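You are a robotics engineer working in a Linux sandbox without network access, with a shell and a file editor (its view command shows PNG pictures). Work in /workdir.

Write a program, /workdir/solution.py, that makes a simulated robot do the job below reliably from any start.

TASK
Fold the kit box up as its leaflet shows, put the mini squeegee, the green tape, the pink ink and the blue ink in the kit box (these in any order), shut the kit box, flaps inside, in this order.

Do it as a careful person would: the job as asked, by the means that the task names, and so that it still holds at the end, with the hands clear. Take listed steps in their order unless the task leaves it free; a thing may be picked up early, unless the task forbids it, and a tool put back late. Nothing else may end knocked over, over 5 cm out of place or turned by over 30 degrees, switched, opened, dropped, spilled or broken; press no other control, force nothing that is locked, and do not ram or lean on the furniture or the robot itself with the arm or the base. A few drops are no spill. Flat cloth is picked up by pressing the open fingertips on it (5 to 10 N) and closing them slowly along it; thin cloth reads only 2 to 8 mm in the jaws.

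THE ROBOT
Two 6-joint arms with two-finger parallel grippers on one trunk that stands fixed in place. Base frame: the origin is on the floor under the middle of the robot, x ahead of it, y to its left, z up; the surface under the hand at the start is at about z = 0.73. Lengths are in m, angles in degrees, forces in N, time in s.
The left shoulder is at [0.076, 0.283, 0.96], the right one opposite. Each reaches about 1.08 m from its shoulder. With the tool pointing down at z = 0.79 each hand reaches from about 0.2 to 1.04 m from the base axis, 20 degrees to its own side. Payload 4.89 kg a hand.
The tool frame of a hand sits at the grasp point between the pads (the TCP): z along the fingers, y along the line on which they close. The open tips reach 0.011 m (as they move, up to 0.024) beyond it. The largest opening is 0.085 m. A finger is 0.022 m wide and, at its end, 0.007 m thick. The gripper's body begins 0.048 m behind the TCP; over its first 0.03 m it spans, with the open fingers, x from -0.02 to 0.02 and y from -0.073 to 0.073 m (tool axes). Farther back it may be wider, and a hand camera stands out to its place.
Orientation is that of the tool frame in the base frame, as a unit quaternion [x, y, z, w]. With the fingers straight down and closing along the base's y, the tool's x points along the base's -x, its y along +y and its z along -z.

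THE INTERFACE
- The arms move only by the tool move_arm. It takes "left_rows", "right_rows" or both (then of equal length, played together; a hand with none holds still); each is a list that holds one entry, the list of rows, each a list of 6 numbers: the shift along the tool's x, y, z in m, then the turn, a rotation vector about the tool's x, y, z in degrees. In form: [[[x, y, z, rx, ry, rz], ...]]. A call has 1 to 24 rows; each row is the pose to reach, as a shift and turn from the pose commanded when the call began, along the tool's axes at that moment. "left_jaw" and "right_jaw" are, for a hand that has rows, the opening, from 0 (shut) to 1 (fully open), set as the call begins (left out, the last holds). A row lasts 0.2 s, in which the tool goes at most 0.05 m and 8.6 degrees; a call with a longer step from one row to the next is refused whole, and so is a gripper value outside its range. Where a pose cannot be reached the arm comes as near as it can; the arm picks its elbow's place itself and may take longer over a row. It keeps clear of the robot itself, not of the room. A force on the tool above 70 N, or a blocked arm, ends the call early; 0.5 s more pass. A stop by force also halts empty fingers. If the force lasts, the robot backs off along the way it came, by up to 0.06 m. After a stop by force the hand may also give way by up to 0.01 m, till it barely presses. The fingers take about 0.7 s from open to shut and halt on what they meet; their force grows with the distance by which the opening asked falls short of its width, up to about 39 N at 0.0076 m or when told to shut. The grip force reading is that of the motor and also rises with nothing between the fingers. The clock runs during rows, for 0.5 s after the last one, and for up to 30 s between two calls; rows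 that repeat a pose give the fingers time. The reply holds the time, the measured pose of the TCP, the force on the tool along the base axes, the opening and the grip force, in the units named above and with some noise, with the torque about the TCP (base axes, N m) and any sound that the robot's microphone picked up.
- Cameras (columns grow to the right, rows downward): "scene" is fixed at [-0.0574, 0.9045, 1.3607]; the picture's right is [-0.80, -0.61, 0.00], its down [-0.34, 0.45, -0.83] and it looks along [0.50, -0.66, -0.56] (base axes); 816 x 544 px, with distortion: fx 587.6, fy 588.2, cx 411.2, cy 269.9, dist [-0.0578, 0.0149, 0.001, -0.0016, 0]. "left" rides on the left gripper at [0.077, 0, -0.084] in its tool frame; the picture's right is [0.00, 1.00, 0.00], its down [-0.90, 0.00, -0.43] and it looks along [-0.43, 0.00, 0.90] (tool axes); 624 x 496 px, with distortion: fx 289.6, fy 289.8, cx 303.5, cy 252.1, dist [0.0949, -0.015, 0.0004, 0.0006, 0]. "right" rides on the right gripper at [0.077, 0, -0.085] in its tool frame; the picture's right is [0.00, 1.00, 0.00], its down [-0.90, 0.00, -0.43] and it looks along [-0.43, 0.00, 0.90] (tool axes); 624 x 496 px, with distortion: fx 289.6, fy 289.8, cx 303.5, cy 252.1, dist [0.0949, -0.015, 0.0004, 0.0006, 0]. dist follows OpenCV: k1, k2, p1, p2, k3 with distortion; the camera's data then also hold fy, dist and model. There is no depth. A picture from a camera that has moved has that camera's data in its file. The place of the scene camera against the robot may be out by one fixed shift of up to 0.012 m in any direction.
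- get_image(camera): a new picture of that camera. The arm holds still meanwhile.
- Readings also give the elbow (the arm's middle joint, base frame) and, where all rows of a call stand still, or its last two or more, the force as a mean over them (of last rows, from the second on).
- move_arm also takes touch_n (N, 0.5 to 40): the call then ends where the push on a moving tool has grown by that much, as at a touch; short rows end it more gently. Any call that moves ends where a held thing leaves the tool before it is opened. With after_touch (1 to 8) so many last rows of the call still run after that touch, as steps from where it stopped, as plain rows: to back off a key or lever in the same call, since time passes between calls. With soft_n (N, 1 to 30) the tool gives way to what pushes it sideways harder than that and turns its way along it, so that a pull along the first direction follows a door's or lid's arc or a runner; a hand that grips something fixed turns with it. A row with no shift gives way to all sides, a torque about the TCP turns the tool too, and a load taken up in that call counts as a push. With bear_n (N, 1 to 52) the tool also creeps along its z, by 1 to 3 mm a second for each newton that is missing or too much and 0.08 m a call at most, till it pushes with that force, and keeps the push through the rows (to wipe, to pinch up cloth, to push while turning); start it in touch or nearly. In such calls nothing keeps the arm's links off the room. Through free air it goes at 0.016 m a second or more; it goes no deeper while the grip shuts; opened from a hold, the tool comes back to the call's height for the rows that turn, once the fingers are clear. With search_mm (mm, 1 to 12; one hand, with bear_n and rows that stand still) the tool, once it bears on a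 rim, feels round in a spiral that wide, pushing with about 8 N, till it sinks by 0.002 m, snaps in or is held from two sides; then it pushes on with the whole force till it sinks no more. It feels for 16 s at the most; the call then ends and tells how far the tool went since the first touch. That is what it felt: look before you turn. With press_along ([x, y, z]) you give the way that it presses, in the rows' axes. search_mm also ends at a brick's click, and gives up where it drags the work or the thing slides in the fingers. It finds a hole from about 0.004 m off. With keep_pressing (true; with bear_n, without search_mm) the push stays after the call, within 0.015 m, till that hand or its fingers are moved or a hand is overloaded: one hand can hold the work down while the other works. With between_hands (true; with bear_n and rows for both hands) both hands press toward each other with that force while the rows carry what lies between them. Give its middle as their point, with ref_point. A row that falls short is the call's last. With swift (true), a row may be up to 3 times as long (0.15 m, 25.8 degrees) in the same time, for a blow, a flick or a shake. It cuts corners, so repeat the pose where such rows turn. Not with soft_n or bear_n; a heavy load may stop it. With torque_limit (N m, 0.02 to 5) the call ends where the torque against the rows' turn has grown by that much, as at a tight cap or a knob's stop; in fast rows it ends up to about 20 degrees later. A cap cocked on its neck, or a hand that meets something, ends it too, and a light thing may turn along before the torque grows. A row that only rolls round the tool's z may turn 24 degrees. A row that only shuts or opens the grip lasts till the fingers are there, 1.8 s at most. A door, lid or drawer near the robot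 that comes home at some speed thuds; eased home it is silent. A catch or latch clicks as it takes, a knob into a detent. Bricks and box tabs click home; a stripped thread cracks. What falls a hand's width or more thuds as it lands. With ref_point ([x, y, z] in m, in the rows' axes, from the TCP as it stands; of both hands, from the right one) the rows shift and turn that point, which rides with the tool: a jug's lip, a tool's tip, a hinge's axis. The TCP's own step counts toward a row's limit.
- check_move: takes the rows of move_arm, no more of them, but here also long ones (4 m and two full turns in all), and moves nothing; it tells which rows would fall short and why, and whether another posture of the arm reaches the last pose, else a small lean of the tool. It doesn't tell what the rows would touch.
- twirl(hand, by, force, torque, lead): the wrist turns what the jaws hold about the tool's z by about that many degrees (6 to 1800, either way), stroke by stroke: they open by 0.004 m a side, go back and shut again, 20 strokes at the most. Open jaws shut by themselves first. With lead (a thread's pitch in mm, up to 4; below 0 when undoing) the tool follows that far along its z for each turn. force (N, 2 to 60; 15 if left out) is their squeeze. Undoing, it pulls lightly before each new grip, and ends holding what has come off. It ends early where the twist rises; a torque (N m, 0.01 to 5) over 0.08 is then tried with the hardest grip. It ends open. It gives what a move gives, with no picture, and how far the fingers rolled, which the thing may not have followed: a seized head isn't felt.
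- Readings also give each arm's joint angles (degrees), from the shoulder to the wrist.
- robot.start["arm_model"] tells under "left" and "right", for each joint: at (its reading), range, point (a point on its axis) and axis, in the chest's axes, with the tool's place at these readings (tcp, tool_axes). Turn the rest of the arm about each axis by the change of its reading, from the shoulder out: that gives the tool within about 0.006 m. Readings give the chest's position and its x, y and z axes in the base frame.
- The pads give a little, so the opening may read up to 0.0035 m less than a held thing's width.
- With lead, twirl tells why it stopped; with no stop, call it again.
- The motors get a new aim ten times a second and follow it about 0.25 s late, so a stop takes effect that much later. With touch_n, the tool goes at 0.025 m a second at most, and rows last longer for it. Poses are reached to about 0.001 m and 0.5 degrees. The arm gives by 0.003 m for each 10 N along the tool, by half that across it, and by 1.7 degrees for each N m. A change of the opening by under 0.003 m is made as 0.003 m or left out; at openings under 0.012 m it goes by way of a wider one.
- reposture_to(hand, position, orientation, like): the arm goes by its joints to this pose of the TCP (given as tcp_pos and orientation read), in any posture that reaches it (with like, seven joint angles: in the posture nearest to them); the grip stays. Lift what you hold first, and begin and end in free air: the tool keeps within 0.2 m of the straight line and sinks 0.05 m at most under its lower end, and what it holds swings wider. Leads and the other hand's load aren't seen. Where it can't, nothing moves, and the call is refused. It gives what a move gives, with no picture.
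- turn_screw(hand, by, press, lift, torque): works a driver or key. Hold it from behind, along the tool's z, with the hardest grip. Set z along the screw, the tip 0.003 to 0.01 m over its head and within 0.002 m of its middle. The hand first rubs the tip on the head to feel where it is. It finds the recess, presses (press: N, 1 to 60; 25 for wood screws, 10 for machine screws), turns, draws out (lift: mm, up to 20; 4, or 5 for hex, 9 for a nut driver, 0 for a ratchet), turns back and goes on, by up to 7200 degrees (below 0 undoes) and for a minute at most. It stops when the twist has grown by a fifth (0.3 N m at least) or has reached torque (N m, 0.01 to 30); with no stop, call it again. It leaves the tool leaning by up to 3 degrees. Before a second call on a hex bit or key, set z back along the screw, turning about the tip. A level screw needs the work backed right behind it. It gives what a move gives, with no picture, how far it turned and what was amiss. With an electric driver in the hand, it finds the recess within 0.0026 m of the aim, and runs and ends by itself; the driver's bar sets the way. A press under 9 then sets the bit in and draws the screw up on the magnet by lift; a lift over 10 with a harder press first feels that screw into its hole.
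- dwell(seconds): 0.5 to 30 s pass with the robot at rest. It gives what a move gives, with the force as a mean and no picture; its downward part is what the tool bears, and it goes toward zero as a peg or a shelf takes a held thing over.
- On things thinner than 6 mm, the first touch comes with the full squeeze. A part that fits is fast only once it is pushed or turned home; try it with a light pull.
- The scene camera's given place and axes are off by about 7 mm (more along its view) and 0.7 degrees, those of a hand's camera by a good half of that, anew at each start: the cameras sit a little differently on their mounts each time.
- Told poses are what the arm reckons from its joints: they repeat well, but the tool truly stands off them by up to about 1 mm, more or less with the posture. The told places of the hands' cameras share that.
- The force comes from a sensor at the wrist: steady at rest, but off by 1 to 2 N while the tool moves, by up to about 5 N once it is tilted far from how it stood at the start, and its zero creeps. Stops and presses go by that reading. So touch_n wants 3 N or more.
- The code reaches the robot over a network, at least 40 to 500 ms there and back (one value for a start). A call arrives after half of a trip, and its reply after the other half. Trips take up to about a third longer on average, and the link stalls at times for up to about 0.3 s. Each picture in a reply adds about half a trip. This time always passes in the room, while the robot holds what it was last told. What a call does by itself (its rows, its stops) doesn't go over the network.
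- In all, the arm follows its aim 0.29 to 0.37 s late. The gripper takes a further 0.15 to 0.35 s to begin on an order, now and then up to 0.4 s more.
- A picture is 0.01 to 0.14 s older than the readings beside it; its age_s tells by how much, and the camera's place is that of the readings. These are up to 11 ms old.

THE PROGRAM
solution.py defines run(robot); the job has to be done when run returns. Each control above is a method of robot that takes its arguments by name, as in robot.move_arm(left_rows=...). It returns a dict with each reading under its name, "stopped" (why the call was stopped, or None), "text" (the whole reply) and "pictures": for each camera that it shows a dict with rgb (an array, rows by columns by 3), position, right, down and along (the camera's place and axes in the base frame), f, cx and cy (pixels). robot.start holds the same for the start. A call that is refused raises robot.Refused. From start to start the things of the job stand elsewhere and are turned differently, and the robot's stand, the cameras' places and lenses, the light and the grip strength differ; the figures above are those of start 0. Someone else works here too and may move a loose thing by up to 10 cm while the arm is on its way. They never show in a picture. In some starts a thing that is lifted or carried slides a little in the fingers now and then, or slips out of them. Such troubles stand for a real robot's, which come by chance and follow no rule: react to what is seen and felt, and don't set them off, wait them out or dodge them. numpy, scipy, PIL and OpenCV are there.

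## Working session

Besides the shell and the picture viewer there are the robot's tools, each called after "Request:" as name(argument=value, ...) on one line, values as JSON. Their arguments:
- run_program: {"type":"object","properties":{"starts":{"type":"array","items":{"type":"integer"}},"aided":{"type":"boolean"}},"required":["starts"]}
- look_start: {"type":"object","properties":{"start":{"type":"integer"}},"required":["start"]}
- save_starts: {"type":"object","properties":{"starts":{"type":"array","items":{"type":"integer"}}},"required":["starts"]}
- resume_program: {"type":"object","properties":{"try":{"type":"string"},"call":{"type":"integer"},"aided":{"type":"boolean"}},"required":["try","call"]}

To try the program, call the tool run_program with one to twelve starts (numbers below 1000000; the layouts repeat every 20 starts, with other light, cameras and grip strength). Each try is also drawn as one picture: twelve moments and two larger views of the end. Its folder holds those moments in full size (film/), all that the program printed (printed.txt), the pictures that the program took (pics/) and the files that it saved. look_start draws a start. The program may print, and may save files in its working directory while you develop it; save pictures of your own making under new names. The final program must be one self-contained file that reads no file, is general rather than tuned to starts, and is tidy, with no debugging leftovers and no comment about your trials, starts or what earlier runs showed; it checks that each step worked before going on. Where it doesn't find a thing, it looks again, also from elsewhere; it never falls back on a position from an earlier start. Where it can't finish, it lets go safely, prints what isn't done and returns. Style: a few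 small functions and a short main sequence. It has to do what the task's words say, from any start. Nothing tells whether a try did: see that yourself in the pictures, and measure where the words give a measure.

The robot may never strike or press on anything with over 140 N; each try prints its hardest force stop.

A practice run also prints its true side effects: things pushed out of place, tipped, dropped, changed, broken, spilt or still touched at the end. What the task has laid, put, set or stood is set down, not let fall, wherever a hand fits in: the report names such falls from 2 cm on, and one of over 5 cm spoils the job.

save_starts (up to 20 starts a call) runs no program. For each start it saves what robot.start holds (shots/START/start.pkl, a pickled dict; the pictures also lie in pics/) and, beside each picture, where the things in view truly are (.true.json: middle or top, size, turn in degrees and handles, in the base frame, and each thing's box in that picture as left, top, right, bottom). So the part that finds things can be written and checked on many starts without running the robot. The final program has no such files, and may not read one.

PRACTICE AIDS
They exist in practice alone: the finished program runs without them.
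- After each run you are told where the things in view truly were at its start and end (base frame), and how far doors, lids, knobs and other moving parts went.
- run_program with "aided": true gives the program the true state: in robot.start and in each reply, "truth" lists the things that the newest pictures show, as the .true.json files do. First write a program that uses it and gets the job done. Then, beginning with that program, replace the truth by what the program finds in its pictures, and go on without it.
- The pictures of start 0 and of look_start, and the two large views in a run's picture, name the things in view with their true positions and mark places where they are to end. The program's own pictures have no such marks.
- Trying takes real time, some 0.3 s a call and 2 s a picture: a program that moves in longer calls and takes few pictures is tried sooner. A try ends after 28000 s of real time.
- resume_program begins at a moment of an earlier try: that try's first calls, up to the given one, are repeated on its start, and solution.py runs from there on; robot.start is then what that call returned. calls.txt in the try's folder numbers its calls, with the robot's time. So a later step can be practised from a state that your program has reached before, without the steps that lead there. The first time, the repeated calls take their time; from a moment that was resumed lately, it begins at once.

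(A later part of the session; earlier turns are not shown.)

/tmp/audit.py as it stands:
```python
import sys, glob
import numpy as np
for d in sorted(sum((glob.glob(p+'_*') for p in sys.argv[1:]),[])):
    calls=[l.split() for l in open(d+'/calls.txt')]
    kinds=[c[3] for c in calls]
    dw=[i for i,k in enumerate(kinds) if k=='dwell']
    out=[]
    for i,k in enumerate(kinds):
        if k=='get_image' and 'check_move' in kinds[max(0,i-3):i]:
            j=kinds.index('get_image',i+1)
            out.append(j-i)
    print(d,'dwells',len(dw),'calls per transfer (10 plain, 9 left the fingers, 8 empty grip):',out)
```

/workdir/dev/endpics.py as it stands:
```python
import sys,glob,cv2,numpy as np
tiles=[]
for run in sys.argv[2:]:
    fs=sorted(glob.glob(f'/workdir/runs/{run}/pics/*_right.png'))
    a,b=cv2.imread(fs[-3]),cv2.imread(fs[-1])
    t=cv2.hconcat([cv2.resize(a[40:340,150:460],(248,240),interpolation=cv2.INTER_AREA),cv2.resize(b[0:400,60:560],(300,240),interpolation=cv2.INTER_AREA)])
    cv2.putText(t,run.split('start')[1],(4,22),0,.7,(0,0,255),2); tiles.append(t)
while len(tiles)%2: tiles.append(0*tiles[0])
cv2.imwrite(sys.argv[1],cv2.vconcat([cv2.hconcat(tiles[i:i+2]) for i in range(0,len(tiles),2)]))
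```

View /tmp/h.png

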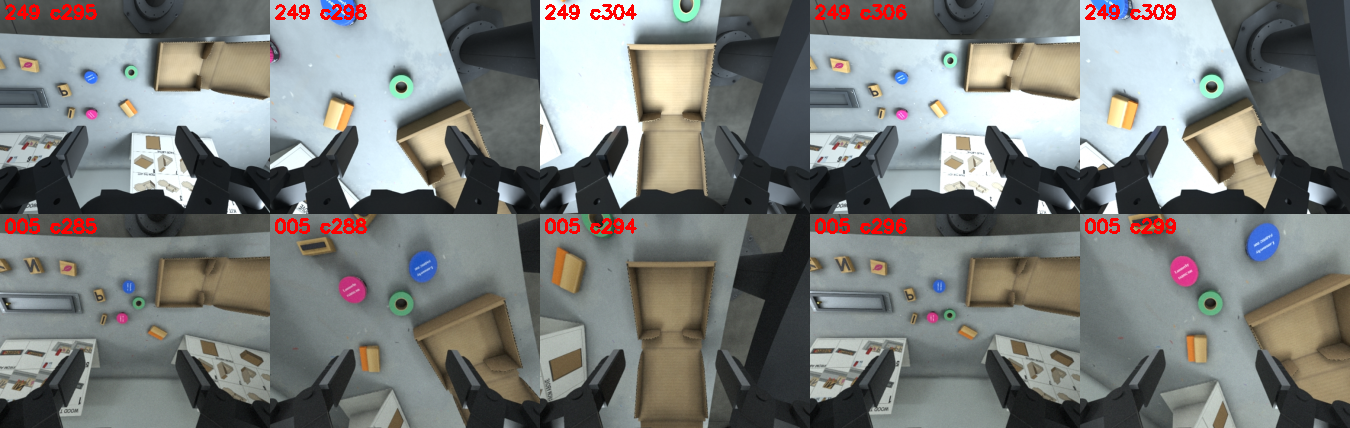

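Request:
run_program(starts=[250,251,252,253,254,255,256,257,258,259])

```text
start 250: the program ran to its end; ended at 748 s after 374 calls; force stops 0; side effects: none; picture: runs/117_start250/film.png
truly, at the start (base frame, m): kit box middle [0.38, 0.193, 0.731], turned -17.0 degrees; mini squeegee middle [0.472, -0.065, 0.739], turned 100.0 degrees; kit box inside top [0.38, 0.195, 0.733], turned -17.0 degrees; green tape middle [0.514, -0.236, 0.739], turned -103.0 degrees; pink ink middle [0.557, -0.144, 0.744], turned -56.0 degrees; blue ink middle [0.637, 0.009, 0.744], turned 163.0 degrees; box leaflet middle [0.768, 0.337, 0.863], turned -108.0 degrees; kit box right back ear middle [0.519, 0.272, 0.731], turned to 0.0 degrees (shut 90.0, open 0.0); kit box right lid wing middle [0.542, 0.384, 0.731], turned to 0.0 degrees (shut 90.0, open 0.0); kit box right side middle [0.486, 0.162, 0.731], turned to 0.0 degrees (shut 90.0, open 0.0); kit box back wall middle [0.413, 0.304, 0.731], turned to -0.0 degrees (shut 90.0, open 0.0); kit box lid middle [0.444, 0.41, 0.731], turned to 0.0 degrees (shut 90.0, open 0.0); letter i block middle [0.555, -0.3, 0.742], turned -110.0 degrees; kit box lid flap middle [0.475, 0.512, 0.731], turned to 0.0 degrees (shut 90.0, open 0.0); kit box right front ear middle [0.452, 0.049, 0.731], turned to -0.0 degrees (shut 90.0, open 0.0); kit box left back ear middle [0.307, 0.335, 0.731], turned to 0.0 degrees (shut 90.0, open 0.0)
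truly, at the end (base frame, m): kit box middle [0.398, 0.026, 0.731], turned -1.0 degrees; mini squeegee middle [0.423, 0.002, 0.742], turned 89.0 degrees; kit box inside top [0.398, 0.028, 0.733], turned -1.0 degrees; green tape middle [0.376, 0.073, 0.742], turned -89.0 degrees; pink ink middle [0.44, 0.073, 0.747], turned 4.0 degrees; kit box lid middle [0.398, 0.033, 0.776], turned to 94.5 degrees (shut 90.0, open 0.0); kit box wall top middle [0.397, -0.063, 0.78], turned to 85.6 degrees (shut 90.0, open 0.0); kit box left lid wing middle [0.317, 0.031, 0.757], turned to 93.2 degrees (shut 90.0, open 0.0); kit box back wall middle [0.399, 0.118, 0.756], turned to 87.6 degrees (shut 90.0, open 0.0); kit box left side middle [0.312, 0.027, 0.756], turned to 91.2 degrees (shut 90.0, open 0.0); kit box right lid wing middle [0.48, 0.029, 0.757], turned to 90.3 degrees (shut 90.0, open 0.0); kit box left back ear middle [0.34, 0.114, 0.755], turned to 90.9 degrees (shut 90.0, open 0.0); kit box right side middle [0.485, 0.025, 0.756], turned to 90.4 degrees (shut 90.0, open 0.0); kit box right back ear middle [0.459, 0.113, 0.755], turned to 90.5 degrees (shut 90.0, open 0.0); kit box inner wall middle [0.397, -0.059, 0.756], turned to 94.4 degrees (shut 90.0, open 0.0); kit box lid flap middle [0.397, -0.055, 0.754], turned to 84.1 degrees (shut 90.0, open 0.0)
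truly, parts that move: kit box right back ear turns from 90 (shut) to 0 (open) degrees: 0 at the start, -16.1 to 164.1 on the way, 90.5 at the end; kit box right lid wing turns from 90 (shut) to 0 (open) degrees: 0 at the start, 0 to 158.4 on the way, 90.3 at the end; kit box right side turns from 90 (shut) to 0 (open) degrees: 0 at the start, 0 to 141.9 on the way, 90.4 at the end; kit box back wall turns from 90 (shut) to 0 (open) degrees: -0 at the start, -2.1 to 87.6 on the way, 87.6 at the end; kit box lid turns from 90 (shut) to 0 (open) degrees: 0 at the start, -1.4 to 94.5 on the way, 94.5 at the end; kit box lid flap turns from 90 (shut) to 0 (open) degrees: 0 at the start, 0 to 110.3 on the way, 84.1 at the end; kit box right front ear turns from 90 (shut) to 0 (open) degrees: -0 at the start, -16.1 to 158.8 on the way, 89.6 at the end; kit box left back ear turns from 90 (shut) to 0 (open) degrees: 0 at the start, -12 to 161.9 on the way, 90.9 at the end
The kit box is folded, packed and shut.

start 251: the program ran to its end; ended at 924 s after 406 calls; force stops 0; side effects: none; picture: runs/117_start251/film.png
truly, at the start (base frame, m): kit box middle [0.406, 0.263, 0.731], turned 4.0 degrees; mini squeegee middle [0.719, -0.035, 0.739], turned 51.0 degrees; kit box inside top [0.406, 0.264, 0.733], turned 4.0 degrees; green tape middle [0.631, -0.198, 0.739], turned -104.0 degrees; pink ink middle [0.58, 0.028, 0.744], turned 151.0 degrees; blue ink middle [0.483, -0.091, 0.744], turned 44.0 degrees; letter i block middle [0.605, -0.3, 0.742], turned -110.0 degrees; box leaflet middle [0.764, 0.336, 0.863], turned -93.0 degrees; letter p block middle [0.495, -0.305, 0.742], turned -78.0 degrees; type leaflet middle [0.814, -0.56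, 0.863], turned -90.0 degrees; kit box right back ear middle [0.509, 0.385, 0.731], turned to 0.0 degrees (shut 90.0, open 0.0); kit box right side middle [0.516, 0.27, 0.731], turned to 0.0 degrees (shut 90.0, open 0.0); kit box right lid wing middle [0.492, 0.498, 0.731], turned to 0.0 degrees (shut 90.0, open 0.0); kit box back wall middle [0.399, 0.378, 0.731], turned to -0.0 degrees (shut 90.0, open 0.0); kit box right front ear middle [0.524, 0.153, 0.731], turned to -0.0 degrees (shut 90.0, open 0.0); leaf block middle [0.395, -0.41, 0.742], turned -10.0 degrees
truly, at the end (base frame, m): kit box middle [0.399, 0.026, 0.731], turned 0.0 degrees; kit box inside top [0.399, 0.027, 0.733], turned 0.0 degrees; green tape middle [0.376, 0.073, 0.742], turned -89.0 degrees; pink ink middle [0.439, 0.073, 0.747], turned -179.0 degrees; blue ink middle [0.359, 0.002, 0.747], turned 89.0 degrees; kit box lid middle [0.399, 0.033, 0.776], turned to 94.5 degrees (shut 90.0, open 0.0); kit box wall top middle [0.398, -0.063, 0.78], turned to 84.6 degrees (shut 90.0, open 0.0); kit box left lid wing middle [0.318, 0.031, 0.758], turned to 93.6 degrees (shut 90.0, open 0.0); kit box back wall middle [0.399, 0.118, 0.756], turned to 87.6 degrees (shut 90.0, open 0.0); kit box left side middle [0.313, 0.026, 0.756], turned to 91.0 degrees (shut 90.0, open 0.0); kit box left back ear middle [0.34, 0.114, 0.755], turned to 90.8 degrees (shut 90.0, open 0.0); kit box right lid wing middle [0.481, 0.03, 0.757], turned to 90.4 degrees (shut 90.0, open 0.0); kit box right side middle [0.485, 0.025, 0.756], turned to 90.2 degrees (shut 90.0, open 0.0); kit box right back ear middle [0.459, 0.113, 0.755], turned to 90.4 degrees (shut 90.0, open 0.0); kit box inner wall middle [0.398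, -0.059, 0.756], turned to 95.2 degrees (shut 90.0, open 0.0); kit box lid flap middle [0.398, -0.055, 0.754], turned to 84.4 degrees (shut 90.0, open 0.0)
truly, parts that move: kit box right back ear turns from 90 (shut) to 0 (open) degrees: 0 at the start, -13.8 to 163.2 on the way, 90.4 at the end; kit box right side turns from 90 (shut) to 0 (open) degrees: 0 at the start, 0 to 141.2 on the way, 90.2 at the end; kit box right lid wing turns from 90 (shut) to 0 (open) degrees: 0 at the start, 0 to 160.5 on the way, 90.4 at the end; kit box back wall turns from 90 (shut) to 0 (open) degrees: -0 at the start, -1.7 to 87.6 on the way, 87.6 at the end; kit box right front ear turns from 90 (shut) to 0 (open) degrees: -0 at the start, -13.9 to 157.8 on the way, 89.6 at the end; kit box lid turns from 90 (shut) to 0 (open) degrees: 0 at the start, -1.4 to 94.5 on the way, 94.5 at the end; kit box lid flap turns from 90 (shut) to 0 (open) degrees: 0 at the start, 0 to 109.9 on the way, 84.4 at the end; kit box left lid wing turns from 90 (shut) to 0 (open) degrees: 0 at the start, 0 to 159.4 on the way, 93.6 at the end
The kit box is folded, packed and shut.

start 252: the program ran to its end; ended at 866 s after 400 calls; force stops 0; side effects: none; picture: runs/117_start252/film.png
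truly, at the start (base frame, m): kit box middle [0.472, 0.274, 0.731], turned 29.0 degrees; mini squeegee middle [0.529, -0.238, 0.739], turned 167.0 degrees; kit box inside top [0.471, 0.275, 0.733], turned 29.0 degrees; green tape middle [0.531, -0.022, 0.739], turned -57.0 degrees; pink ink middle [0.659, -0.07, 0.744], turned -13.0 degrees; blue ink middle [0.375, 0.007, 0.744], turned -104.0 degrees; kit box right back ear middle [0.513, 0.428, 0.731], turned to 0.0 degrees (shut 90.0, open 0.0); kit box right side middle [0.569, 0.327, 0.731], turned to 0.0 degrees (shut 90.0, open 0.0); kit box back wall middle [0.416, 0.375, 0.731], turned to -0.0 degrees (shut 90.0, open 0.0); kit box right lid wing middle [0.449, 0.523, 0.731], turned to 0.0 degrees (shut 90.0, open 0.0); box leaflet middle [0.75, 0.256, 0.863], turned -79.0 degrees; kit box lid middle [0.363, 0.472, 0.731], turned to 0.0 degrees (shut 90.0, open 0.0); kit box right front ear middle [0.626, 0.224, 0.731], turned to -0.0 degrees (shut 90.0, open 0.0); kit box front wall middle [0.528, 0.172, 0.731], turned to -0.0 degrees (shut 90.0, open 0.0); kit box left back ear middle [0.32, 0.321, 0.731], turned to 0.0 degrees (shut 90.0, open 0.0); kit box left side middle [0.375, 0.22, 0.731], turned to 0.0 degrees (shut 90.0, open 0.0)
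truly, at the end (base frame, m): kit box middle [0.397, 0.024, 0.731], turned 0.0 degrees; kit box inside top [0.397, 0.026, 0.733], turned 0.0 degrees; green tape middle [0.373, 0.07, 0.742], turned -17.0 degrees; pink ink middle [0.437, 0.07, 0.747], turned 62.0 degrees; blue ink middle [0.356, -0.002, 0.747], turned -75.0 degrees; kit box lid middle [0.397, 0.031, 0.777], turned to 94.0 degrees (shut 90.0, open 0.0); kit box wall top middle [0.396, -0.064, 0.78], turned to 85.0 degrees (shut 90.0, open 0.0); kit box left lid wing middle [0.316, 0.029, 0.758], turned to 93.9 degrees (shut 90.0, open 0.0); kit box back wall middle [0.398, 0.117, 0.756], turned to 87.5 degrees (shut 90.0, open 0.0); kit box left side middle [0.311, 0.025, 0.756], turned to 90.1 degrees (shut 90.0, open 0.0); kit box left back ear middle [0.338, 0.113, 0.755], turned to 90.2 degrees (shut 90.0, open 0.0); kit box right lid wing middle [0.479, 0.028, 0.758], turned to 90.3 degrees (shut 90.0, open 0.0); kit box right side middle [0.483, 0.023, 0.756], turned to 91.3 degrees (shut 90.0, open 0.0); kit box right back ear middle [0.457, 0.112, 0.755], turned to 90.6 degrees (shut 90.0, open 0.0); kit box lid flap middle [0.396, -0.056, 0.755], turned to 84.8 degrees (shut 90.0, open 0.0); kit box inner wall middle [0.396, -0.061, 0.756], turned to 94.9 degrees (shut 90.0, open 0.0)
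truly, parts that move: kit box right back ear turns from 90 (shut) to 0 (open) degrees: 0 at the start, -15.3 to 164.9 on the way, 90.6 at the end; kit box right side turns from 90 (shut) to 0 (open) degrees: 0 at the start, 0 to 141.8 on the way, 91.3 at the end; kit box back wall turns from 90 (shut) to 0 (open) degrees: -0 at the start, -1.8 to 87.5 on the way, 87.5 at the end; kit box right lid wing turns from 90 (shut) to 0 (open) degrees: 0 at the start, 0 to 160.6 on the way, 90.3 at the end; kit box lid turns from 90 (shut) to 0 (open) degrees: 0 at the start, -1.3 to 94 on the way, 94 at the end; kit box right front ear turns from 90 (shut) to 0 (open) degrees: -0 at the start, -15.5 to 158.6 on the way, 89.6 at the end; kit box front wall turns from 90 (shut) to 0 (open) degrees: -0 at the start, -0.1 to 90.9 on the way, 89.5 at the end; kit box left back ear turns from 90 (shut) to 0 (open) degrees: 0 at the start, -14.1 to 160.1 on the way, 90.2 at the end
The kit box is folded, packed and shut.

start 253: the program ran to its end; ended at 870 s after 392 calls; force stops 0; side effects: none; picture: runs/117_start253/film.png
truly, at the start (base frame, m): kit box middle [0.484, 0.168, 0.731], turned -21.0 degrees; mini squeegee middle [0.635, -0.025, 0.739], turned -119.0 degrees; kit box inside top [0.485, 0.169, 0.733], turned -21.0 degrees; green tape middle [0.619, -0.141, 0.739], turned 136.0 degrees; pink ink middle [0.472, -0.114, 0.744], turned -140.0 degrees; blue ink middle [0.359, -0.112, 0.744], turned -71.0 degrees; kit box right back ear middle [0.629, 0.235, 0.731], turned to 0.0 degrees (shut 90.0, open 0.0); box leaflet middle [0.836, 0.17, 0.863], turned -97.0 degrees; kit box right lid wing middle [0.662, 0.345, 0.731], turned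 to 0.0 degrees (shut 90.0, open 0.0); kit box back wall middle [0.527, 0.276, 0.731], turned to -0.0 degrees (shut 90.0, open 0.0); kit box right side middle [0.588, 0.127, 0.731], turned to 0.0 degrees (shut 90.0, open 0.0); kit box lid middle [0.567, 0.378, 0.731], turned to 0.0 degrees (shut 90.0, open 0.0); letter i block middle [0.605, -0.35, 0.742], turned -110.0 degrees; kit box left back ear middle [0.424, 0.315, 0.731], turned to 0.0 degrees (shut 90.0, open 0.0); kit box left lid wing middle [0.474, 0.418, 0.731], turned to 0.0 degrees (shut 90.0, open 0.0); kit box lid flap middle [0.605, 0.477, 0.731], turned to 0.0 degrees (shut 90.0, open 0.0)
truly, at the end (base frame, m): kit box middle [0.396, 0.027, 0.731], turned 0.0 degrees; mini squeegee middle [0.42, 0.002, 0.742], turned -90.0 degrees; kit box inside top [0.396, 0.029, 0.733], turned 0.0 degrees; green tape middle [0.372, 0.074, 0.742], turned 165.0 degrees; pink ink middle [0.436, 0.073, 0.747], turned -111.0 degrees; blue ink middle [0.354, 0.003, 0.747], turned -42.0 degrees; kit box lid middle [0.396, 0.034, 0.777], turned to 93.9 degrees (shut 90.0, open 0.0); kit box wall top middle [0.395, -0.061, 0.78], turned to 85.2 degrees (shut 90.0, open 0.0); kit box left lid wing middle [0.315, 0.032, 0.759], turned to 93.8 degrees (shut 90.0, open 0.0); kit box back wall middle [0.396, 0.12, 0.756], turned to 87.5 degrees (shut 90.0, open 0.0); kit box left side middle [0.31, 0.028, 0.756], turned to 91.0 degrees (shut 90.0, open 0.0); kit box right lid wing middle [0.478, 0.031, 0.759], turned to 90.0 degrees (shut 90.0, open 0.0); kit box left back ear middle [0.337, 0.116, 0.755], turned to 89.5 degrees (shut 90.0, open 0.0); kit box right side middle [0.482, 0.026, 0.756], turned to 91.1 degrees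 (shut 90.0, open 0.0); kit box right back ear middle [0.455, 0.115, 0.755], turned to 89.5 degrees (shut 90.0, open 0.0); kit box lid flap middle [0.395, -0.053, 0.756], turned to 85.3 degrees (shut 90.0, open 0.0)
truly, parts that move: kit box right back ear turns from 90 (shut) to 0 (open) degrees: 0 at the start, -17.8 to 163.4 on the way, 89.5 at the end; kit box right lid wing turns from 90 (shut) to 0 (open) degrees: 0 at the start, 0 to 160.9 on the way, 90 at the end; kit box back wall turns from 90 (shut) to 0 (open) degrees: -0 at the start, -1.9 to 87.5 on the way, 87.5 at the end; kit box right side turns from 90 (shut) to 0 (open) degrees: 0 at the start, 0 to 142.6 on the way, 91.1 at the end; kit box lid turns from 90 (shut) to 0 (open) degrees: 0 at the start, -1.3 to 94 on the way, 93.9 at the end; kit box left back ear turns from 90 (shut) to 0 (open) degrees: 0 at the start, -13.2 to 162.6 on the way, 89.5 at the end; kit box left lid wing turns from 90 (shut) to 0 (open) degrees: 0 at the start, 0 to 160.1 on the way, 93.8 at the end; kit box lid flap turns from 90 (shut) to 0 (open) degrees: 0 at the start, 0 to 109.2 on the way, 85.3 at the end
The kit box is folded, packed and shut.

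start 254: the program ran to its end; ended at 872 s after 447 calls; force stops 0; side effects: none; picture: runs/117_start254/film.png
truly, at the start (base frame, m): kit box middle [0.366, 0.242, 0.731], turned -9.0 degrees; mini squeegee middle [0.51, -0.127, 0.739], turned 101.0 degrees; kit box inside top [0.367, 0.244, 0.733], turned -9.0 degrees; green tape middle [0.472, 0.014, 0.739], turned -103.0 degrees; pink ink middle [0.406, -0.134, 0.744], turned -121.0 degrees; blue ink middle [0.321, -0.065, 0.744], turned -130.0 degrees; box leaflet middle [0.734, 0.358, 0.863], turned -84.0 degrees; kit box right back ear middle [0.493, 0.339, 0.731], turned to 0.0 degrees (shut 90.0, open 0.0); kit box right side middle [0.476, 0.225, 0.731], turned to 0.0 degrees (shut 90.0, open 0.0); kit box right lid wing middle [0.502, 0.453, 0.731], turned to 0.0 degrees (shut 90.0, open 0.0); kit box back wall middle [0.384, 0.357, 0.731], turned to -0.0 degrees (shut 90.0, open 0.0); kit box right front ear middle [0.457, 0.109, 0.731], turned to -0.0 degrees (shut 90.0, open 0.0); letter i block middle [0.555, -0.3, 0.742], turned -110.0 degrees; kit box lid middle [0.402, 0.466, 0.731], turned to 0.0 degrees (shut 90.0, open 0.0); letter p block middle [0.445, -0.305, 0.742], turned -78.0 degrees; kit box front wall middle [0.348, 0.128, 0.731], turned to -0.0 degrees (shut 90.0, open 0.0)
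truly, at the end (base frame, m): kit box middle [0.399, 0.028, 0.731], turned -1.0 degrees; mini squeegee middle [0.423, 0.004, 0.742], turned 89.0 degrees; kit box inside top [0.399, 0.029, 0.733], turned -1.0 degrees; green tape middle [0.375, 0.074, 0.742], turned -69.0 degrees; pink ink middle [0.438, 0.075, 0.747], turned -92.0 degrees; blue ink middle [0.358, 0.001, 0.747], turned -101.0 degrees; kit box lid middle [0.399, 0.035, 0.777], turned to 94.3 degrees (shut 90.0, open 0.0); kit box wall top middle [0.398, -0.061, 0.78], turned to 84.9 degrees (shut 90.0, open 0.0); kit box left lid wing middle [0.318, 0.033, 0.758], turned to 92.3 degrees (shut 90.0, open 0.0); kit box back wall middle [0.4, 0.12, 0.756], turned to 87.5 degrees (shut 90.0, open 0.0); kit box left side middle [0.313, 0.028, 0.756], turned to 90.7 degrees (shut 90.0, open 0.0); kit box left back ear middle [0.341, 0.117, 0.755], turned to 89.5 degrees (shut 90.0, open 0.0); kit box right lid wing middle [0.481, 0.031, 0.758], turned to 90.2 degrees (shut 90.0, open 0.0); kit box right side middle [0.485, 0.027, 0.756], turned to 91.2 degrees (shut 90.0, open 0.0); kit box inner wall middle [0.398, -0.057, 0.756], turned to 94.9 degrees (shut 90.0, open 0.0); kit box right back ear middle [0.459, 0.115, 0.755], turned to 90.0 degrees (shut 90.0, open 0.0)
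truly, parts that move: kit box right back ear turns from 90 (shut) to 0 (open) degrees: 0 at the start, -12.3 to 165.7 on the way, 90 at the end; kit box right side turns from 90 (shut) to 0 (open) degrees: 0 at the start, 0 to 140.4 on the way, 91.2 at the end; kit box right lid wing turns from 90 (shut) to 0 (open) degrees: 0 at the start, 0 to 159.9 on the way, 90.2 at the end; kit box back wall turns from 90 (shut) to 0 (open) degrees: -0 at the start, -1.8 to 87.5 on the way, 87.5 at the end; kit box right front ear turns from 90 (shut) to 0 (open) degrees: -0 at the start, -12.3 to 156.8 on the way, 89.6 at the end; kit box lid turns from 90 (shut) to 0 (open) degrees: 0 at the start, -1.3 to 94.4 on the way, 94.3 at the end; kit box front wall turns from 90 (shut) to 0 (open) degrees: -0 at the start, -0.1 to 91.6 on the way, 89.5 at the end; kit box inner wall turns from 90 (shut) to 0 (open) degrees: 0 at the start, 0 to 146.3 on the way, 94.9 at the end
The kit box is folded, packed and shut.

start 255: the program ran to its end; ended at 771 s after 368 calls; force stops 0; side effects: none; picture: runs/117_start255/film.png
truly, at the start (base frame, m): kit box middle [0.347, 0.116, 0.731], turned -17.0 degrees; mini squeegee middle [0.638, -0.138, 0.739], turned 57.0 degrees; kit box inside top [0.348, 0.118, 0.733], turned -17.0 degrees; green tape middle [0.457, -0.135, 0.739], turned 153.0 degrees; pink ink middle [0.393, -0.233, 0.744], turned 84.0 degrees; blue ink middle [0.274, -0.205, 0.744], turned -154.0 degrees; box leaflet middle [0.675, 0.162, 0.863], turned -86.0 degrees; letter i block middle [0.505, -0.45, 0.742], turned -110.0 degrees; kit box right back ear middle [0.486, 0.195, 0.731], turned to 0.0 degrees (shut 90.0, open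 0.0); kit box right side middle [0.453, 0.085, 0.731], turned to 0.0 degrees (shut 90.0, open 0.0); kit box right lid wing middle [0.509, 0.307, 0.731], turned to 0.0 degrees (shut 90.0, open 0.0); kit box back wall middle [0.38, 0.227, 0.731], turned to -0.0 degrees (shut 90.0, open 0.0); letter p block middle [0.395, -0.455, 0.742], turned -78.0 degrees; kit box right front ear middle [0.42, -0.028, 0.731], turned to -0.0 degrees (shut 90.0, open 0.0); kit box lid middle [0.411, 0.333, 0.731], turned to 0.0 degrees (shut 90.0, open 0.0); kit box front wall middle [0.314, 0.005, 0.731], turned to -0.0 degrees (shut 90.0, open 0.0)
truly, at the end (base frame, m): kit box middle [0.4, 0.027, 0.731], turned -1.0 degrees; mini squeegee middle [0.424, 0.002, 0.742], turned 89.0 degrees; kit box inside top [0.4, 0.029, 0.733], turned -1.0 degrees; green tape middle [0.376, 0.074, 0.742], turned 167.0 degrees; pink ink middle [0.44, 0.074, 0.747], turned 98.0 degrees; blue ink middle [0.361, 0.001, 0.747], turned -124.0 degrees; kit box lid middle [0.4, 0.034, 0.776], turned to 94.5 degrees (shut 90.0, open 0.0); kit box wall top middle [0.399, -0.061, 0.78], turned to 84.0 degrees (shut 90.0, open 0.0); kit box left lid wing middle [0.319, 0.033, 0.758], turned to 91.7 degrees (shut 90.0, open 0.0); kit box back wall middle [0.401, 0.12, 0.756], turned to 87.5 degrees (shut 90.0, open 0.0); kit box left side middle [0.314, 0.028, 0.756], turned to 91.2 degrees (shut 90.0, open 0.0); kit box right lid wing middle [0.482, 0.031, 0.758], turned to 90.2 degrees (shut 90.0, open 0.0); kit box left back ear middle [0.342, 0.116, 0.755], turned to 89.5 degrees (shut 90.0, open 0.0); kit box right side middle [0.486, 0.026, 0.756], turned to 91.0 degrees (shut 90.0, open 0.0); kit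 box right back ear middle [0.46, 0.115, 0.755], turned to 89.5 degrees (shut 90.0, open 0.0); kit box inner wall middle [0.399, -0.058, 0.757], turned to 95.5 degrees (shut 90.0, open 0.0)
truly, parts that move: kit box right back ear turns from 90 (shut) to 0 (open) degrees: 0 at the start, -14.7 to 163.8 on the way, 89.5 at the end; kit box right side turns from 90 (shut) to 0 (open) degrees: 0 at the start, 0 to 141.6 on the way, 91 at the end; kit box right lid wing turns from 90 (shut) to 0 (open) degrees: 0 at the start, 0 to 160.9 on the way, 90.2 at the end; kit box back wall turns from 90 (shut) to 0 (open) degrees: -0 at the start, -1.7 to 87.5 on the way, 87.5 at the end; kit box right front ear turns from 90 (shut) to 0 (open) degrees: -0 at the start, -14.7 to 158 on the way, 89.6 at the end; kit box lid turns from 90 (shut) to 0 (open) degrees: 0 at the start, -1.4 to 94.5 on the way, 94.5 at the end; kit box front wall turns from 90 (shut) to 0 (open) degrees: -0 at the start, -0.1 to 91.3 on the way, 89.5 at the end; kit box lid flap turns from 90 (shut) to 0 (open) degrees: 0 at the start, 0 to 107 on the way, 84.8 at the end
The kit box is folded, packed and shut.

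start 256: the program ran to its end; ended at 725 s after 369 calls; force stops 0; side effects: none; picture: runs/117_start256/film.png
truly, at the start (base frame, m): kit box middle [0.456, 0.087, 0.731], turned -9.0 degrees; mini squeegee middle [0.379, -0.143, 0.739], turned -94.0 degrees; kit box inside top [0.456, 0.089, 0.733], turned -9.0 degrees; green tape middle [0.354, -0.265, 0.739], turned 9.0 degrees; pink ink middle [0.556, -0.155, 0.744], turned -63.0 degrees; blue ink middle [0.307, -0.164, 0.744], turned -99.0 degrees; letter i block middle [0.555, -0.35, 0.742], turned -110.0 degrees; box leaflet middle [0.789, 0.174, 0.863], turned -80.0 degrees; letter p block middle [0.445, -0.355, 0.742], turned -78.0 degrees; kit box right back ear middle [0.584, 0.183, 0.731], turned to 0.0 degrees (shut 90.0, open 0.0); kit box right lid wing middle [0.593, 0.297, 0.731], turned to 0.0 degrees (shut 90.0, open 0.0); kit box right side middle [0.565, 0.069, 0.731], turned to 0.0 degrees (shut 90.0, open 0.0); kit box back wall middle [0.475, 0.201, 0.731], turned to -0.0 degrees (shut 90.0, open 0.0); kit box lid middle [0.493, 0.31, 0.731], turned to 0.0 degrees (shut 90.0, open 0.0); type leaflet middle [0.764, -0.61, 0.863], turned -90.0 degrees; kit box lid flap middle [0.51, 0.415, 0.731], turned to 0.0 degrees (shut 90.0, open 0.0)
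truly, at the end (base frame, m): kit box middle [0.399, 0.024, 0.731], turned -1.0 degrees; mini squeegee middle [0.424, 0.001, 0.742], turned -91.0 degrees; kit box inside top [0.399, 0.026, 0.733], turned -1.0 degrees; green tape middle [0.376, 0.072, 0.742], turned 39.0 degrees; pink ink middle [0.44, 0.071, 0.747], turned 10.0 degrees; blue ink middle [0.359, -0.002, 0.747], turned -66.0 degrees; kit box lid middle [0.399, 0.031, 0.777], turned to 94.3 degrees (shut 90.0, open 0.0); kit box wall top middle [0.398, -0.064, 0.78], turned to 84.6 degrees (shut 90.0, open 0.0); kit box left lid wing middle [0.319, 0.03, 0.758], turned to 93.9 degrees (shut 90.0, open 0.0); kit box back wall middle [0.4, 0.117, 0.756], turned to 87.5 degrees (shut 90.0, open 0.0); kit box left side middle [0.313, 0.025, 0.756], turned to 91.2 degrees (shut 90.0, open 0.0); kit box right lid wing middle [0.481, 0.028, 0.758], turned to 90.1 degrees (shut 90.0, open 0.0); kit box left back ear middle [0.341, 0.113, 0.755], turned to 89.5 degrees (shut 90.0, open 0.0); kit box right side middle [0.485, 0.023, 0.756], turned to 91.1 degrees (shut 90.0, open 0.0); kit box right back ear middle [0.459, 0.112, 0.755], turned to 89.5 degrees (shut 90.0, open 0.0); kit box inner wall middle [0.398, -0.061, 0.756], turned to 94.9 degrees (shut 90.0, open 0.0)
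truly, parts that move: kit box right back ear turns from 90 (shut) to 0 (open) degrees: 0 at the start, -15.7 to 164.5 on the way, 89.5 at the end; kit box right lid wing turns from 90 (shut) to 0 (open) degrees: 0 at the start, 0 to 160.2 on the way, 90.1 at the end; kit box right side turns from 90 (shut) to 0 (open) degrees: 0 at the start, 0 to 141.8 on the way, 91.1 at the end; kit box back wall turns from 90 (shut) to 0 (open) degrees: -0 at the start, -2.1 to 87.5 on the way, 87.5 at the end; kit box lid turns from 90 (shut) to 0 (open) degrees: 0 at the start, -1.3 to 94.4 on the way, 94.3 at the end; kit box lid flap turns from 90 (shut) to 0 (open) degrees: 0 at the start, 0 to 109.4 on the way, 85 at the end; kit box inner wall turns from 90 (shut) to 0 (open) degrees: 0 at the start, 0 to 148.6 on the way, 94.9 at the end; kit box left lid wing turns from 90 (shut) to 0 (open) degrees: 0 at the start, 0 to 160.8 on the way, 93.9 at the end
The kit box is folded, packed and shut.

start 257: the program ran to its end; ended at 771 s after 383 calls; force stops 0; side effects: none; picture: runs/117_start257/film.png
truly, at the start (base frame, m): kit box middle [0.396, 0.226, 0.731], turned 6.0 degrees; mini squeegee middle [0.502, -0.05, 0.739], turned 83.0 degrees; kit box inside top [0.396, 0.227, 0.733], turned 6.0 degrees; green tape middle [0.429, -0.248, 0.739], turned -126.0 degrees; pink ink middle [0.359, -0.149, 0.744], turned -160.0 degrees; blue ink middle [0.338, -0.252, 0.744], turned 141.0 degrees; box leaflet middle [0.704, 0.163, 0.863], turned -98.0 degrees; letter i block middle [0.505, -0.35, 0.742], turned -110.0 degrees; kit box right front ear middle [0.519, 0.121, 0.731], turned to -0.0 degrees (shut 90.0, open 0.0); kit box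 right side middle [0.506, 0.238, 0.731], turned to 0.0 degrees (shut 90.0, open 0.0); letter p block middle [0.395, -0.355, 0.742], turned -78.0 degrees; kit box right back ear middle [0.493, 0.353, 0.731], turned to 0.0 degrees (shut 90.0, open 0.0); kit box front wall middle [0.409, 0.111, 0.731], turned to -0.0 degrees (shut 90.0, open 0.0); kit box wall top middle [0.412, 0.083, 0.731], turned to -0.0 degrees (shut 90.0, open 0.0); kit box inner wall middle [0.415, 0.057, 0.731], turned to 0.0 degrees (shut 90.0, open 0.0); type leaflet middle [0.714, -0.61, 0.863], turned -90.0 degrees
truly, at the end (base frame, m): kit box middle [0.397, 0.027, 0.731], turned 0.0 degrees; mini squeegee middle [0.421, 0.003, 0.742], turned 90.0 degrees; kit box inside top [0.397, 0.028, 0.733], turned 0.0 degrees; green tape middle [0.372, 0.074, 0.742], turned -97.0 degrees; pink ink middle [0.437, 0.073, 0.747], turned -142.0 degrees; kit box lid middle [0.397, 0.034, 0.776], turned to 94.6 degrees (shut 90.0, open 0.0); kit box wall top middle [0.397, -0.062, 0.78], turned to 84.5 degrees (shut 90.0, open 0.0); kit box left lid wing middle [0.316, 0.032, 0.757], turned to 93.2 degrees (shut 90.0, open 0.0); kit box back wall middle [0.398, 0.119, 0.756], turned to 87.5 degrees (shut 90.0, open 0.0); kit box left side middle [0.311, 0.027, 0.756], turned to 91.2 degrees (shut 90.0, open 0.0); kit box left back ear middle [0.339, 0.116, 0.755], turned to 89.5 degrees (shut 90.0, open 0.0); kit box right lid wing middle [0.479, 0.031, 0.757], turned to 90.3 degrees (shut 90.0, open 0.0); kit box right side middle [0.484, 0.026, 0.756], turned to 90.1 degrees (shut 90.0, open 0.0); kit box right back ear middle [0.457, 0.115, 0.755], turned to 89.4 degrees (shut 90.0, open 0.0);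 kit box inner wall middle [0.397, -0.058, 0.757], turned to 94.9 degrees (shut 90.0, open 0.0); kit box lid flap middle [0.397, -0.054, 0.753], turned to 84.9 degrees (shut 90.0, open 0.0)
truly, parts that move: kit box right front ear turns from 90 (shut) to 0 (open) degrees: -0 at the start, -16.9 to 158.2 on the way, 89.6 at the end; kit box right side turns from 90 (shut) to 0 (open) degrees: 0 at the start, 0 to 142.2 on the way, 90.1 at the end; kit box right back ear turns from 90 (shut) to 0 (open) degrees: 0 at the start, -16.9 to 162.1 on the way, 89.4 at the end; kit box front wall turns from 90 (shut) to 0 (open) degrees: -0 at the start, -0.1 to 91.3 on the way, 89.4 at the end; kit box wall top turns from 90 (shut) to 0 (open) degrees: -0 at the start, -0 to 90.5 on the way, 84.5 at the end; kit box inner wall turns from 90 (shut) to 0 (open) degrees: 0 at the start, 0 to 148 on the way, 94.9 at the end; kit box right lid wing turns from 90 (shut) to 0 (open) degrees: 0 at the start, 0 to 159.9 on the way, 90.3 at the end; kit box lid flap turns from 90 (shut) to 0 (open) degrees: 0 at the start, 0 to 102.3 on the way, 84.9 at the end
The kit box is folded, packed and shut.

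start 258: the program ran to its end; ended at 855 s after 432 calls; force stops 0; side effects: none; picture: runs/117_start258/film.png
truly, at the start (base frame, m): kit box middle [0.354, 0.333, 0.731], turned -10.0 degrees; mini squeegee middle [0.413, 0.036, 0.739], turned -99.0 degrees; kit box inside top [0.354, 0.334, 0.733], turned -10.0 degrees; green tape middle [0.497, -0.111, 0.739], turned 51.0 degrees; pink ink middle [0.276, -0.033, 0.744], turned 104.0 degrees; blue ink middle [0.317, 0.065, 0.744], turned -121.0 degrees; letter i block middle [0.505, -0.25, 0.742], turned -110.0 degrees; kit box right back ear middle [0.483, 0.426, 0.731], turned to 0.0 degrees (shut 90.0, open 0.0); box leaflet middle [0.741, 0.21, 0.863], turned -86.0 degrees; kit box right lid wing middle [0.494, 0.541, 0.731], turned to 0.0 degrees (shut 90.0, open 0.0); kit box right side middle [0.463, 0.313, 0.731], turned to 0.0 degrees (shut 90.0, open 0.0); letter p block middle [0.395, -0.255, 0.742], turned -78.0 degrees; kit box back wall middle [0.374, 0.447, 0.731], turned to -0.0 degrees (shut 90.0, open 0.0); kit box lid middle [0.394, 0.555, 0.731], turned to 0.0 degrees (shut 90.0, open 0.0); kit box right front ear middle [0.441, 0.197, 0.731], turned to -0.0 degrees (shut 90.0, open 0.0); kit box lid flap middle [0.413, 0.66, 0.731], turned to 0.0 degrees (shut 90.0, open 0.0)
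truly, at the end (base frame, m): kit box middle [0.398, 0.026, 0.731], turned 0.0 degrees; mini squeegee middle [0.422, 0.003, 0.742], turned -91.0 degrees; kit box inside top [0.398, 0.028, 0.733], turned 0.0 degrees; green tape middle [0.374, 0.073, 0.742], turned 80.0 degrees; pink ink middle [0.438, 0.073, 0.747], turned 134.0 degrees; blue ink middle [0.358, 0.0, 0.747], turned -91.0 degrees; kit box lid middle [0.398, 0.033, 0.776], turned to 94.5 degrees (shut 90.0, open 0.0); kit box wall top middle [0.398, -0.062, 0.78], turned to 84.9 degrees (shut 90.0, open 0.0); kit box left lid wing middle [0.317, 0.031, 0.758], turned to 92.8 degrees (shut 90.0, open 0.0); kit box back wall middle [0.399, 0.119, 0.756], turned to 87.6 degrees (shut 90.0, open 0.0); kit box left side middle [0.312, 0.027, 0.756], turned to 91.0 degrees (shut 90.0, open 0.0); kit box left back ear middle [0.34, 0.114, 0.755], turned to 90.7 degrees (shut 90.0, open 0.0); kit box right lid wing middle [0.48, 0.03, 0.757], turned to 90.2 degrees (shut 90.0, open 0.0); kit box right side middle [0.485, 0.026, 0.756], turned to 90.0 degrees (shut 90.0, open 0.0); kit box right back ear middle [0.458, 0.114, 0.755], turned to 90.3 degrees (shut 90.0, open 0.0); kit box inner wall middle [0.398, -0.059, 0.756], turned to 94.9 degrees (shut 90.0, open 0.0)
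truly, parts that move: kit box right back ear turns from 90 (shut) to 0 (open) degrees: 0 at the start, -13.9 to 161.9 on the way, 90.3 at the end; kit box right lid wing turns from 90 (shut) to 0 (open) degrees: 0 at the start, 0 to 160.3 on the way, 90.2 at the end; kit box right side turns from 90 (shut) to 0 (open) degrees: 0 at the start, 0 to 141.2 on the way, 90 at the end; kit box back wall turns from 90 (shut) to 0 (open) degrees: -0 at the start, -1.8 to 87.6 on the way, 87.6 at the end; kit box lid turns from 90 (shut) to 0 (open) degrees: 0 at the start, -1.4 to 94.5 on the way, 94.5 at the end; kit box right front ear turns from 90 (shut) to 0 (open) degrees: -0 at the start, -13.9 to 158.1 on the way, 89.6 at the end; kit box lid flap turns from 90 (shut) to 0 (open) degrees: 0 at the start, -0.1 to 110.1 on the way, 84.4 at the end; kit box left lid wing turns from 90 (shut) to 0 (open) degrees: 0 at the start, 0 to 158.6 on the way, 92.8 at the end
The kit box is folded, packed and shut.

start 259: the program ran to its end; ended at 827 s after 389 calls; force stops 0; side effects: none; picture: runs/117_start259/film.png
truly, at the start (base frame, m): kit box middle [0.475, 0.211, 0.731], turned 13.0 degrees; mini squeegee middle [0.707, -0.094, 0.739], turned 98.0 degrees; kit box inside top [0.474, 0.212, 0.733], turned 13.0 degrees; green tape middle [0.616, -0.021, 0.739], turned -35.0 degrees; pink ink middle [0.531, -0.034, 0.744], turned -153.0 degrees; blue ink middle [0.423, -0.24, 0.744], turned -170.0 degrees; box leaflet middle [0.759, 0.294, 0.863], turned -86.0 degrees; kit box right side middle [0.583, 0.236, 0.731], turned to 0.0 degrees (shut 90.0, open 0.0); kit box right back ear middle [0.557, 0.348, 0.731], turned to 0.0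 degrees (shut 90.0, open 0.0); letter i block middle [0.605, -0.35, 0.742], turned -110.0 degrees; kit box back wall middle [0.449, 0.324, 0.731], turned to -0.0 degrees (shut 90.0, open 0.0); kit box right front ear middle [0.609, 0.121, 0.731], turned to -0.0 degrees (shut 90.0, open 0.0); letter p block middle [0.495, -0.355, 0.742], turned -78.0 degrees; kit box right lid wing middle [0.522, 0.457, 0.731], turned to 0.0 degrees (shut 90.0, open 0.0); kit box front wall middle [0.501, 0.098, 0.731], turned to -0.0 degrees (shut 90.0, open 0.0); kit box lid middle [0.424, 0.431, 0.731], turned to 0.0 degrees (shut 90.0, open 0.0)
truly, at the end (base frame, m): kit box middle [0.399, 0.027, 0.731], turned 0.0 degrees; mini squeegee middle [0.422, 0.002, 0.742], turned 90.0 degrees; kit box inside top [0.399, 0.028, 0.733], turned 0.0 degrees; green tape middle [0.376, 0.072, 0.742], turned -7.0 degrees; pink ink middle [0.439, 0.073, 0.747], turned -124.0 degrees; blue ink middle [0.359, 0.0, 0.747], turned -140.0 degrees; kit box lid middle [0.399, 0.034, 0.776], turned to 94.5 degrees (shut 90.0, open 0.0); kit box wall top middle [0.398, -0.062, 0.78], turned to 84.9 degrees (shut 90.0, open 0.0); kit box left lid wing middle [0.318, 0.032, 0.757], turned to 92.5 degrees (shut 90.0, open 0.0); kit box back wall middle [0.399, 0.119, 0.756], turned to 87.6 degrees (shut 90.0, open 0.0); kit box left side middle [0.312, 0.027, 0.756], turned to 90.0 degrees (shut 90.0, open 0.0); kit box left back ear middle [0.34, 0.115, 0.755], turned to 90.2 degrees (shut 90.0, open 0.0); kit box right lid wing middle [0.481, 0.031, 0.757], turned to 90.5 degrees (shut 90.0, open 0.0); kit box right back ear middle [0.459, 0.114, 0.756], turned to 90.2 degrees (shut 90.0, open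 0.0); kit box right side middle [0.485, 0.026, 0.756], turned to 89.6 degrees (shut 90.0, open 0.0); kit box inner wall middle [0.398, -0.058, 0.756], turned to 95.0 degrees (shut 90.0, open 0.0)
truly, parts that move: kit box right side turns from 90 (shut) to 0 (open) degrees: 0 at the start, 0 to 140.3 on the way, 89.6 at the end; kit box right back ear turns from 90 (shut) to 0 (open) degrees: 0 at the start, -12.1 to 162.4 on the way, 90.2 at the end; kit box back wall turns from 90 (shut) to 0 (open) degrees: -0 at the start, -1.7 to 87.6 on the way, 87.6 at the end; kit box right front ear turns from 90 (shut) to 0 (open) degrees: -0 at the start, -12.1 to 158.5 on the way, 89.6 at the end; kit box right lid wing turns from 90 (shut) to 0 (open) degrees: 0 at the start, 0 to 158.2 on the way, 90.5 at the end; kit box front wall turns from 90 (shut) to 0 (open) degrees: -0 at the start, -0.1 to 91.3 on the way, 89.5 at the end; kit box lid turns from 90 (shut) to 0 (open) degrees: 0 at the start, -1.4 to 94.6 on the way, 94.5 at the end; kit box inner wall turns from 90 (shut) to 0 (open) degrees: 0 at the start, 0 to 147.1 on the way, 95 at the end
The kit box is folded, packed and shut.
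```

```bash
cd /workdir; cmp solution.py dev/final_v4.py && echo same; wc solution.py; ls runs | tail -15; cd runs; python3 /tmp/audit.py 117
```

```text
same
 1220  6725 52707 solution.py
115_start249
116_start1002
116_start1005
116_start1011
116_start1018
117_start250
117_start251
117_start252
117_start253
117_start254
117_start255
117_start256
117_start257
117_start258
117_start259
117_start250 dwells 14 calls per transfer (10 plain, 9 left the fingers, 8 empty grip): [10, 10, 10, 10, 10]
117_start251 dwells 15 calls per transfer (10 plain, 9 left the fingers, 8 empty grip): [10, 10, 10, 10, 10, 10]
117_start252 dwells 14 calls per transfer (10 plain, 9 left the fingers, 8 empty grip): [10, 10, 10, 10, 10, 10]
117_start253 dwells 14 calls per transfer (10 plain, 9 left the fingers, 8 empty grip): [10, 10, 10, 10, 10, 10]
117_start254 dwells 14 calls per transfer (10 plain, 9 left the fingers, 8 empty grip): [10, 10, 10, 9, 9, 10, 10, 10, 10]
117_start255 dwells 14 calls per transfer (10 plain, 9 left the fingers, 8 empty grip): [10, 10, 10, 10, 10]
117_start256 dwells 14 calls per transfer (10 plain, 9 left the fingers, 8 empty grip): [10, 10, 10, 10, 10]
117_start257 dwells 14 calls per transfer (10 plain, 9 left the fingers, 8 empty grip): [10, 10, 9, 10, 10, 10]
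117_start258 dwells 14 calls per transfer (10 plain, 9 left the fingers, 8 empty grip): [10, 10, 10, 10, 10, 10, 10, 10]
117_start259 dwells 14 calls per transfer (10 plain, 9 left the fingers, 8 empty grip): [10, 10, 10, 8, 10, 10]
```

```bash
cd /workdir/dev; python3 endpics.py /tmp/e117a.png ../runs/117_start25{0,1,2,3,4}; python3 endpics.py /tmp/e117b.png ../runs/117_start25{5,6,7,8,9}; ls -la /tmp/e117*
```

```text
-rw-r--r-- 1 agent agent 950660 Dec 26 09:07 /tmp/e117a.png
-rw-r--r-- 1 agent agent 946179 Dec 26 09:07 /tmp/e117b.png
```

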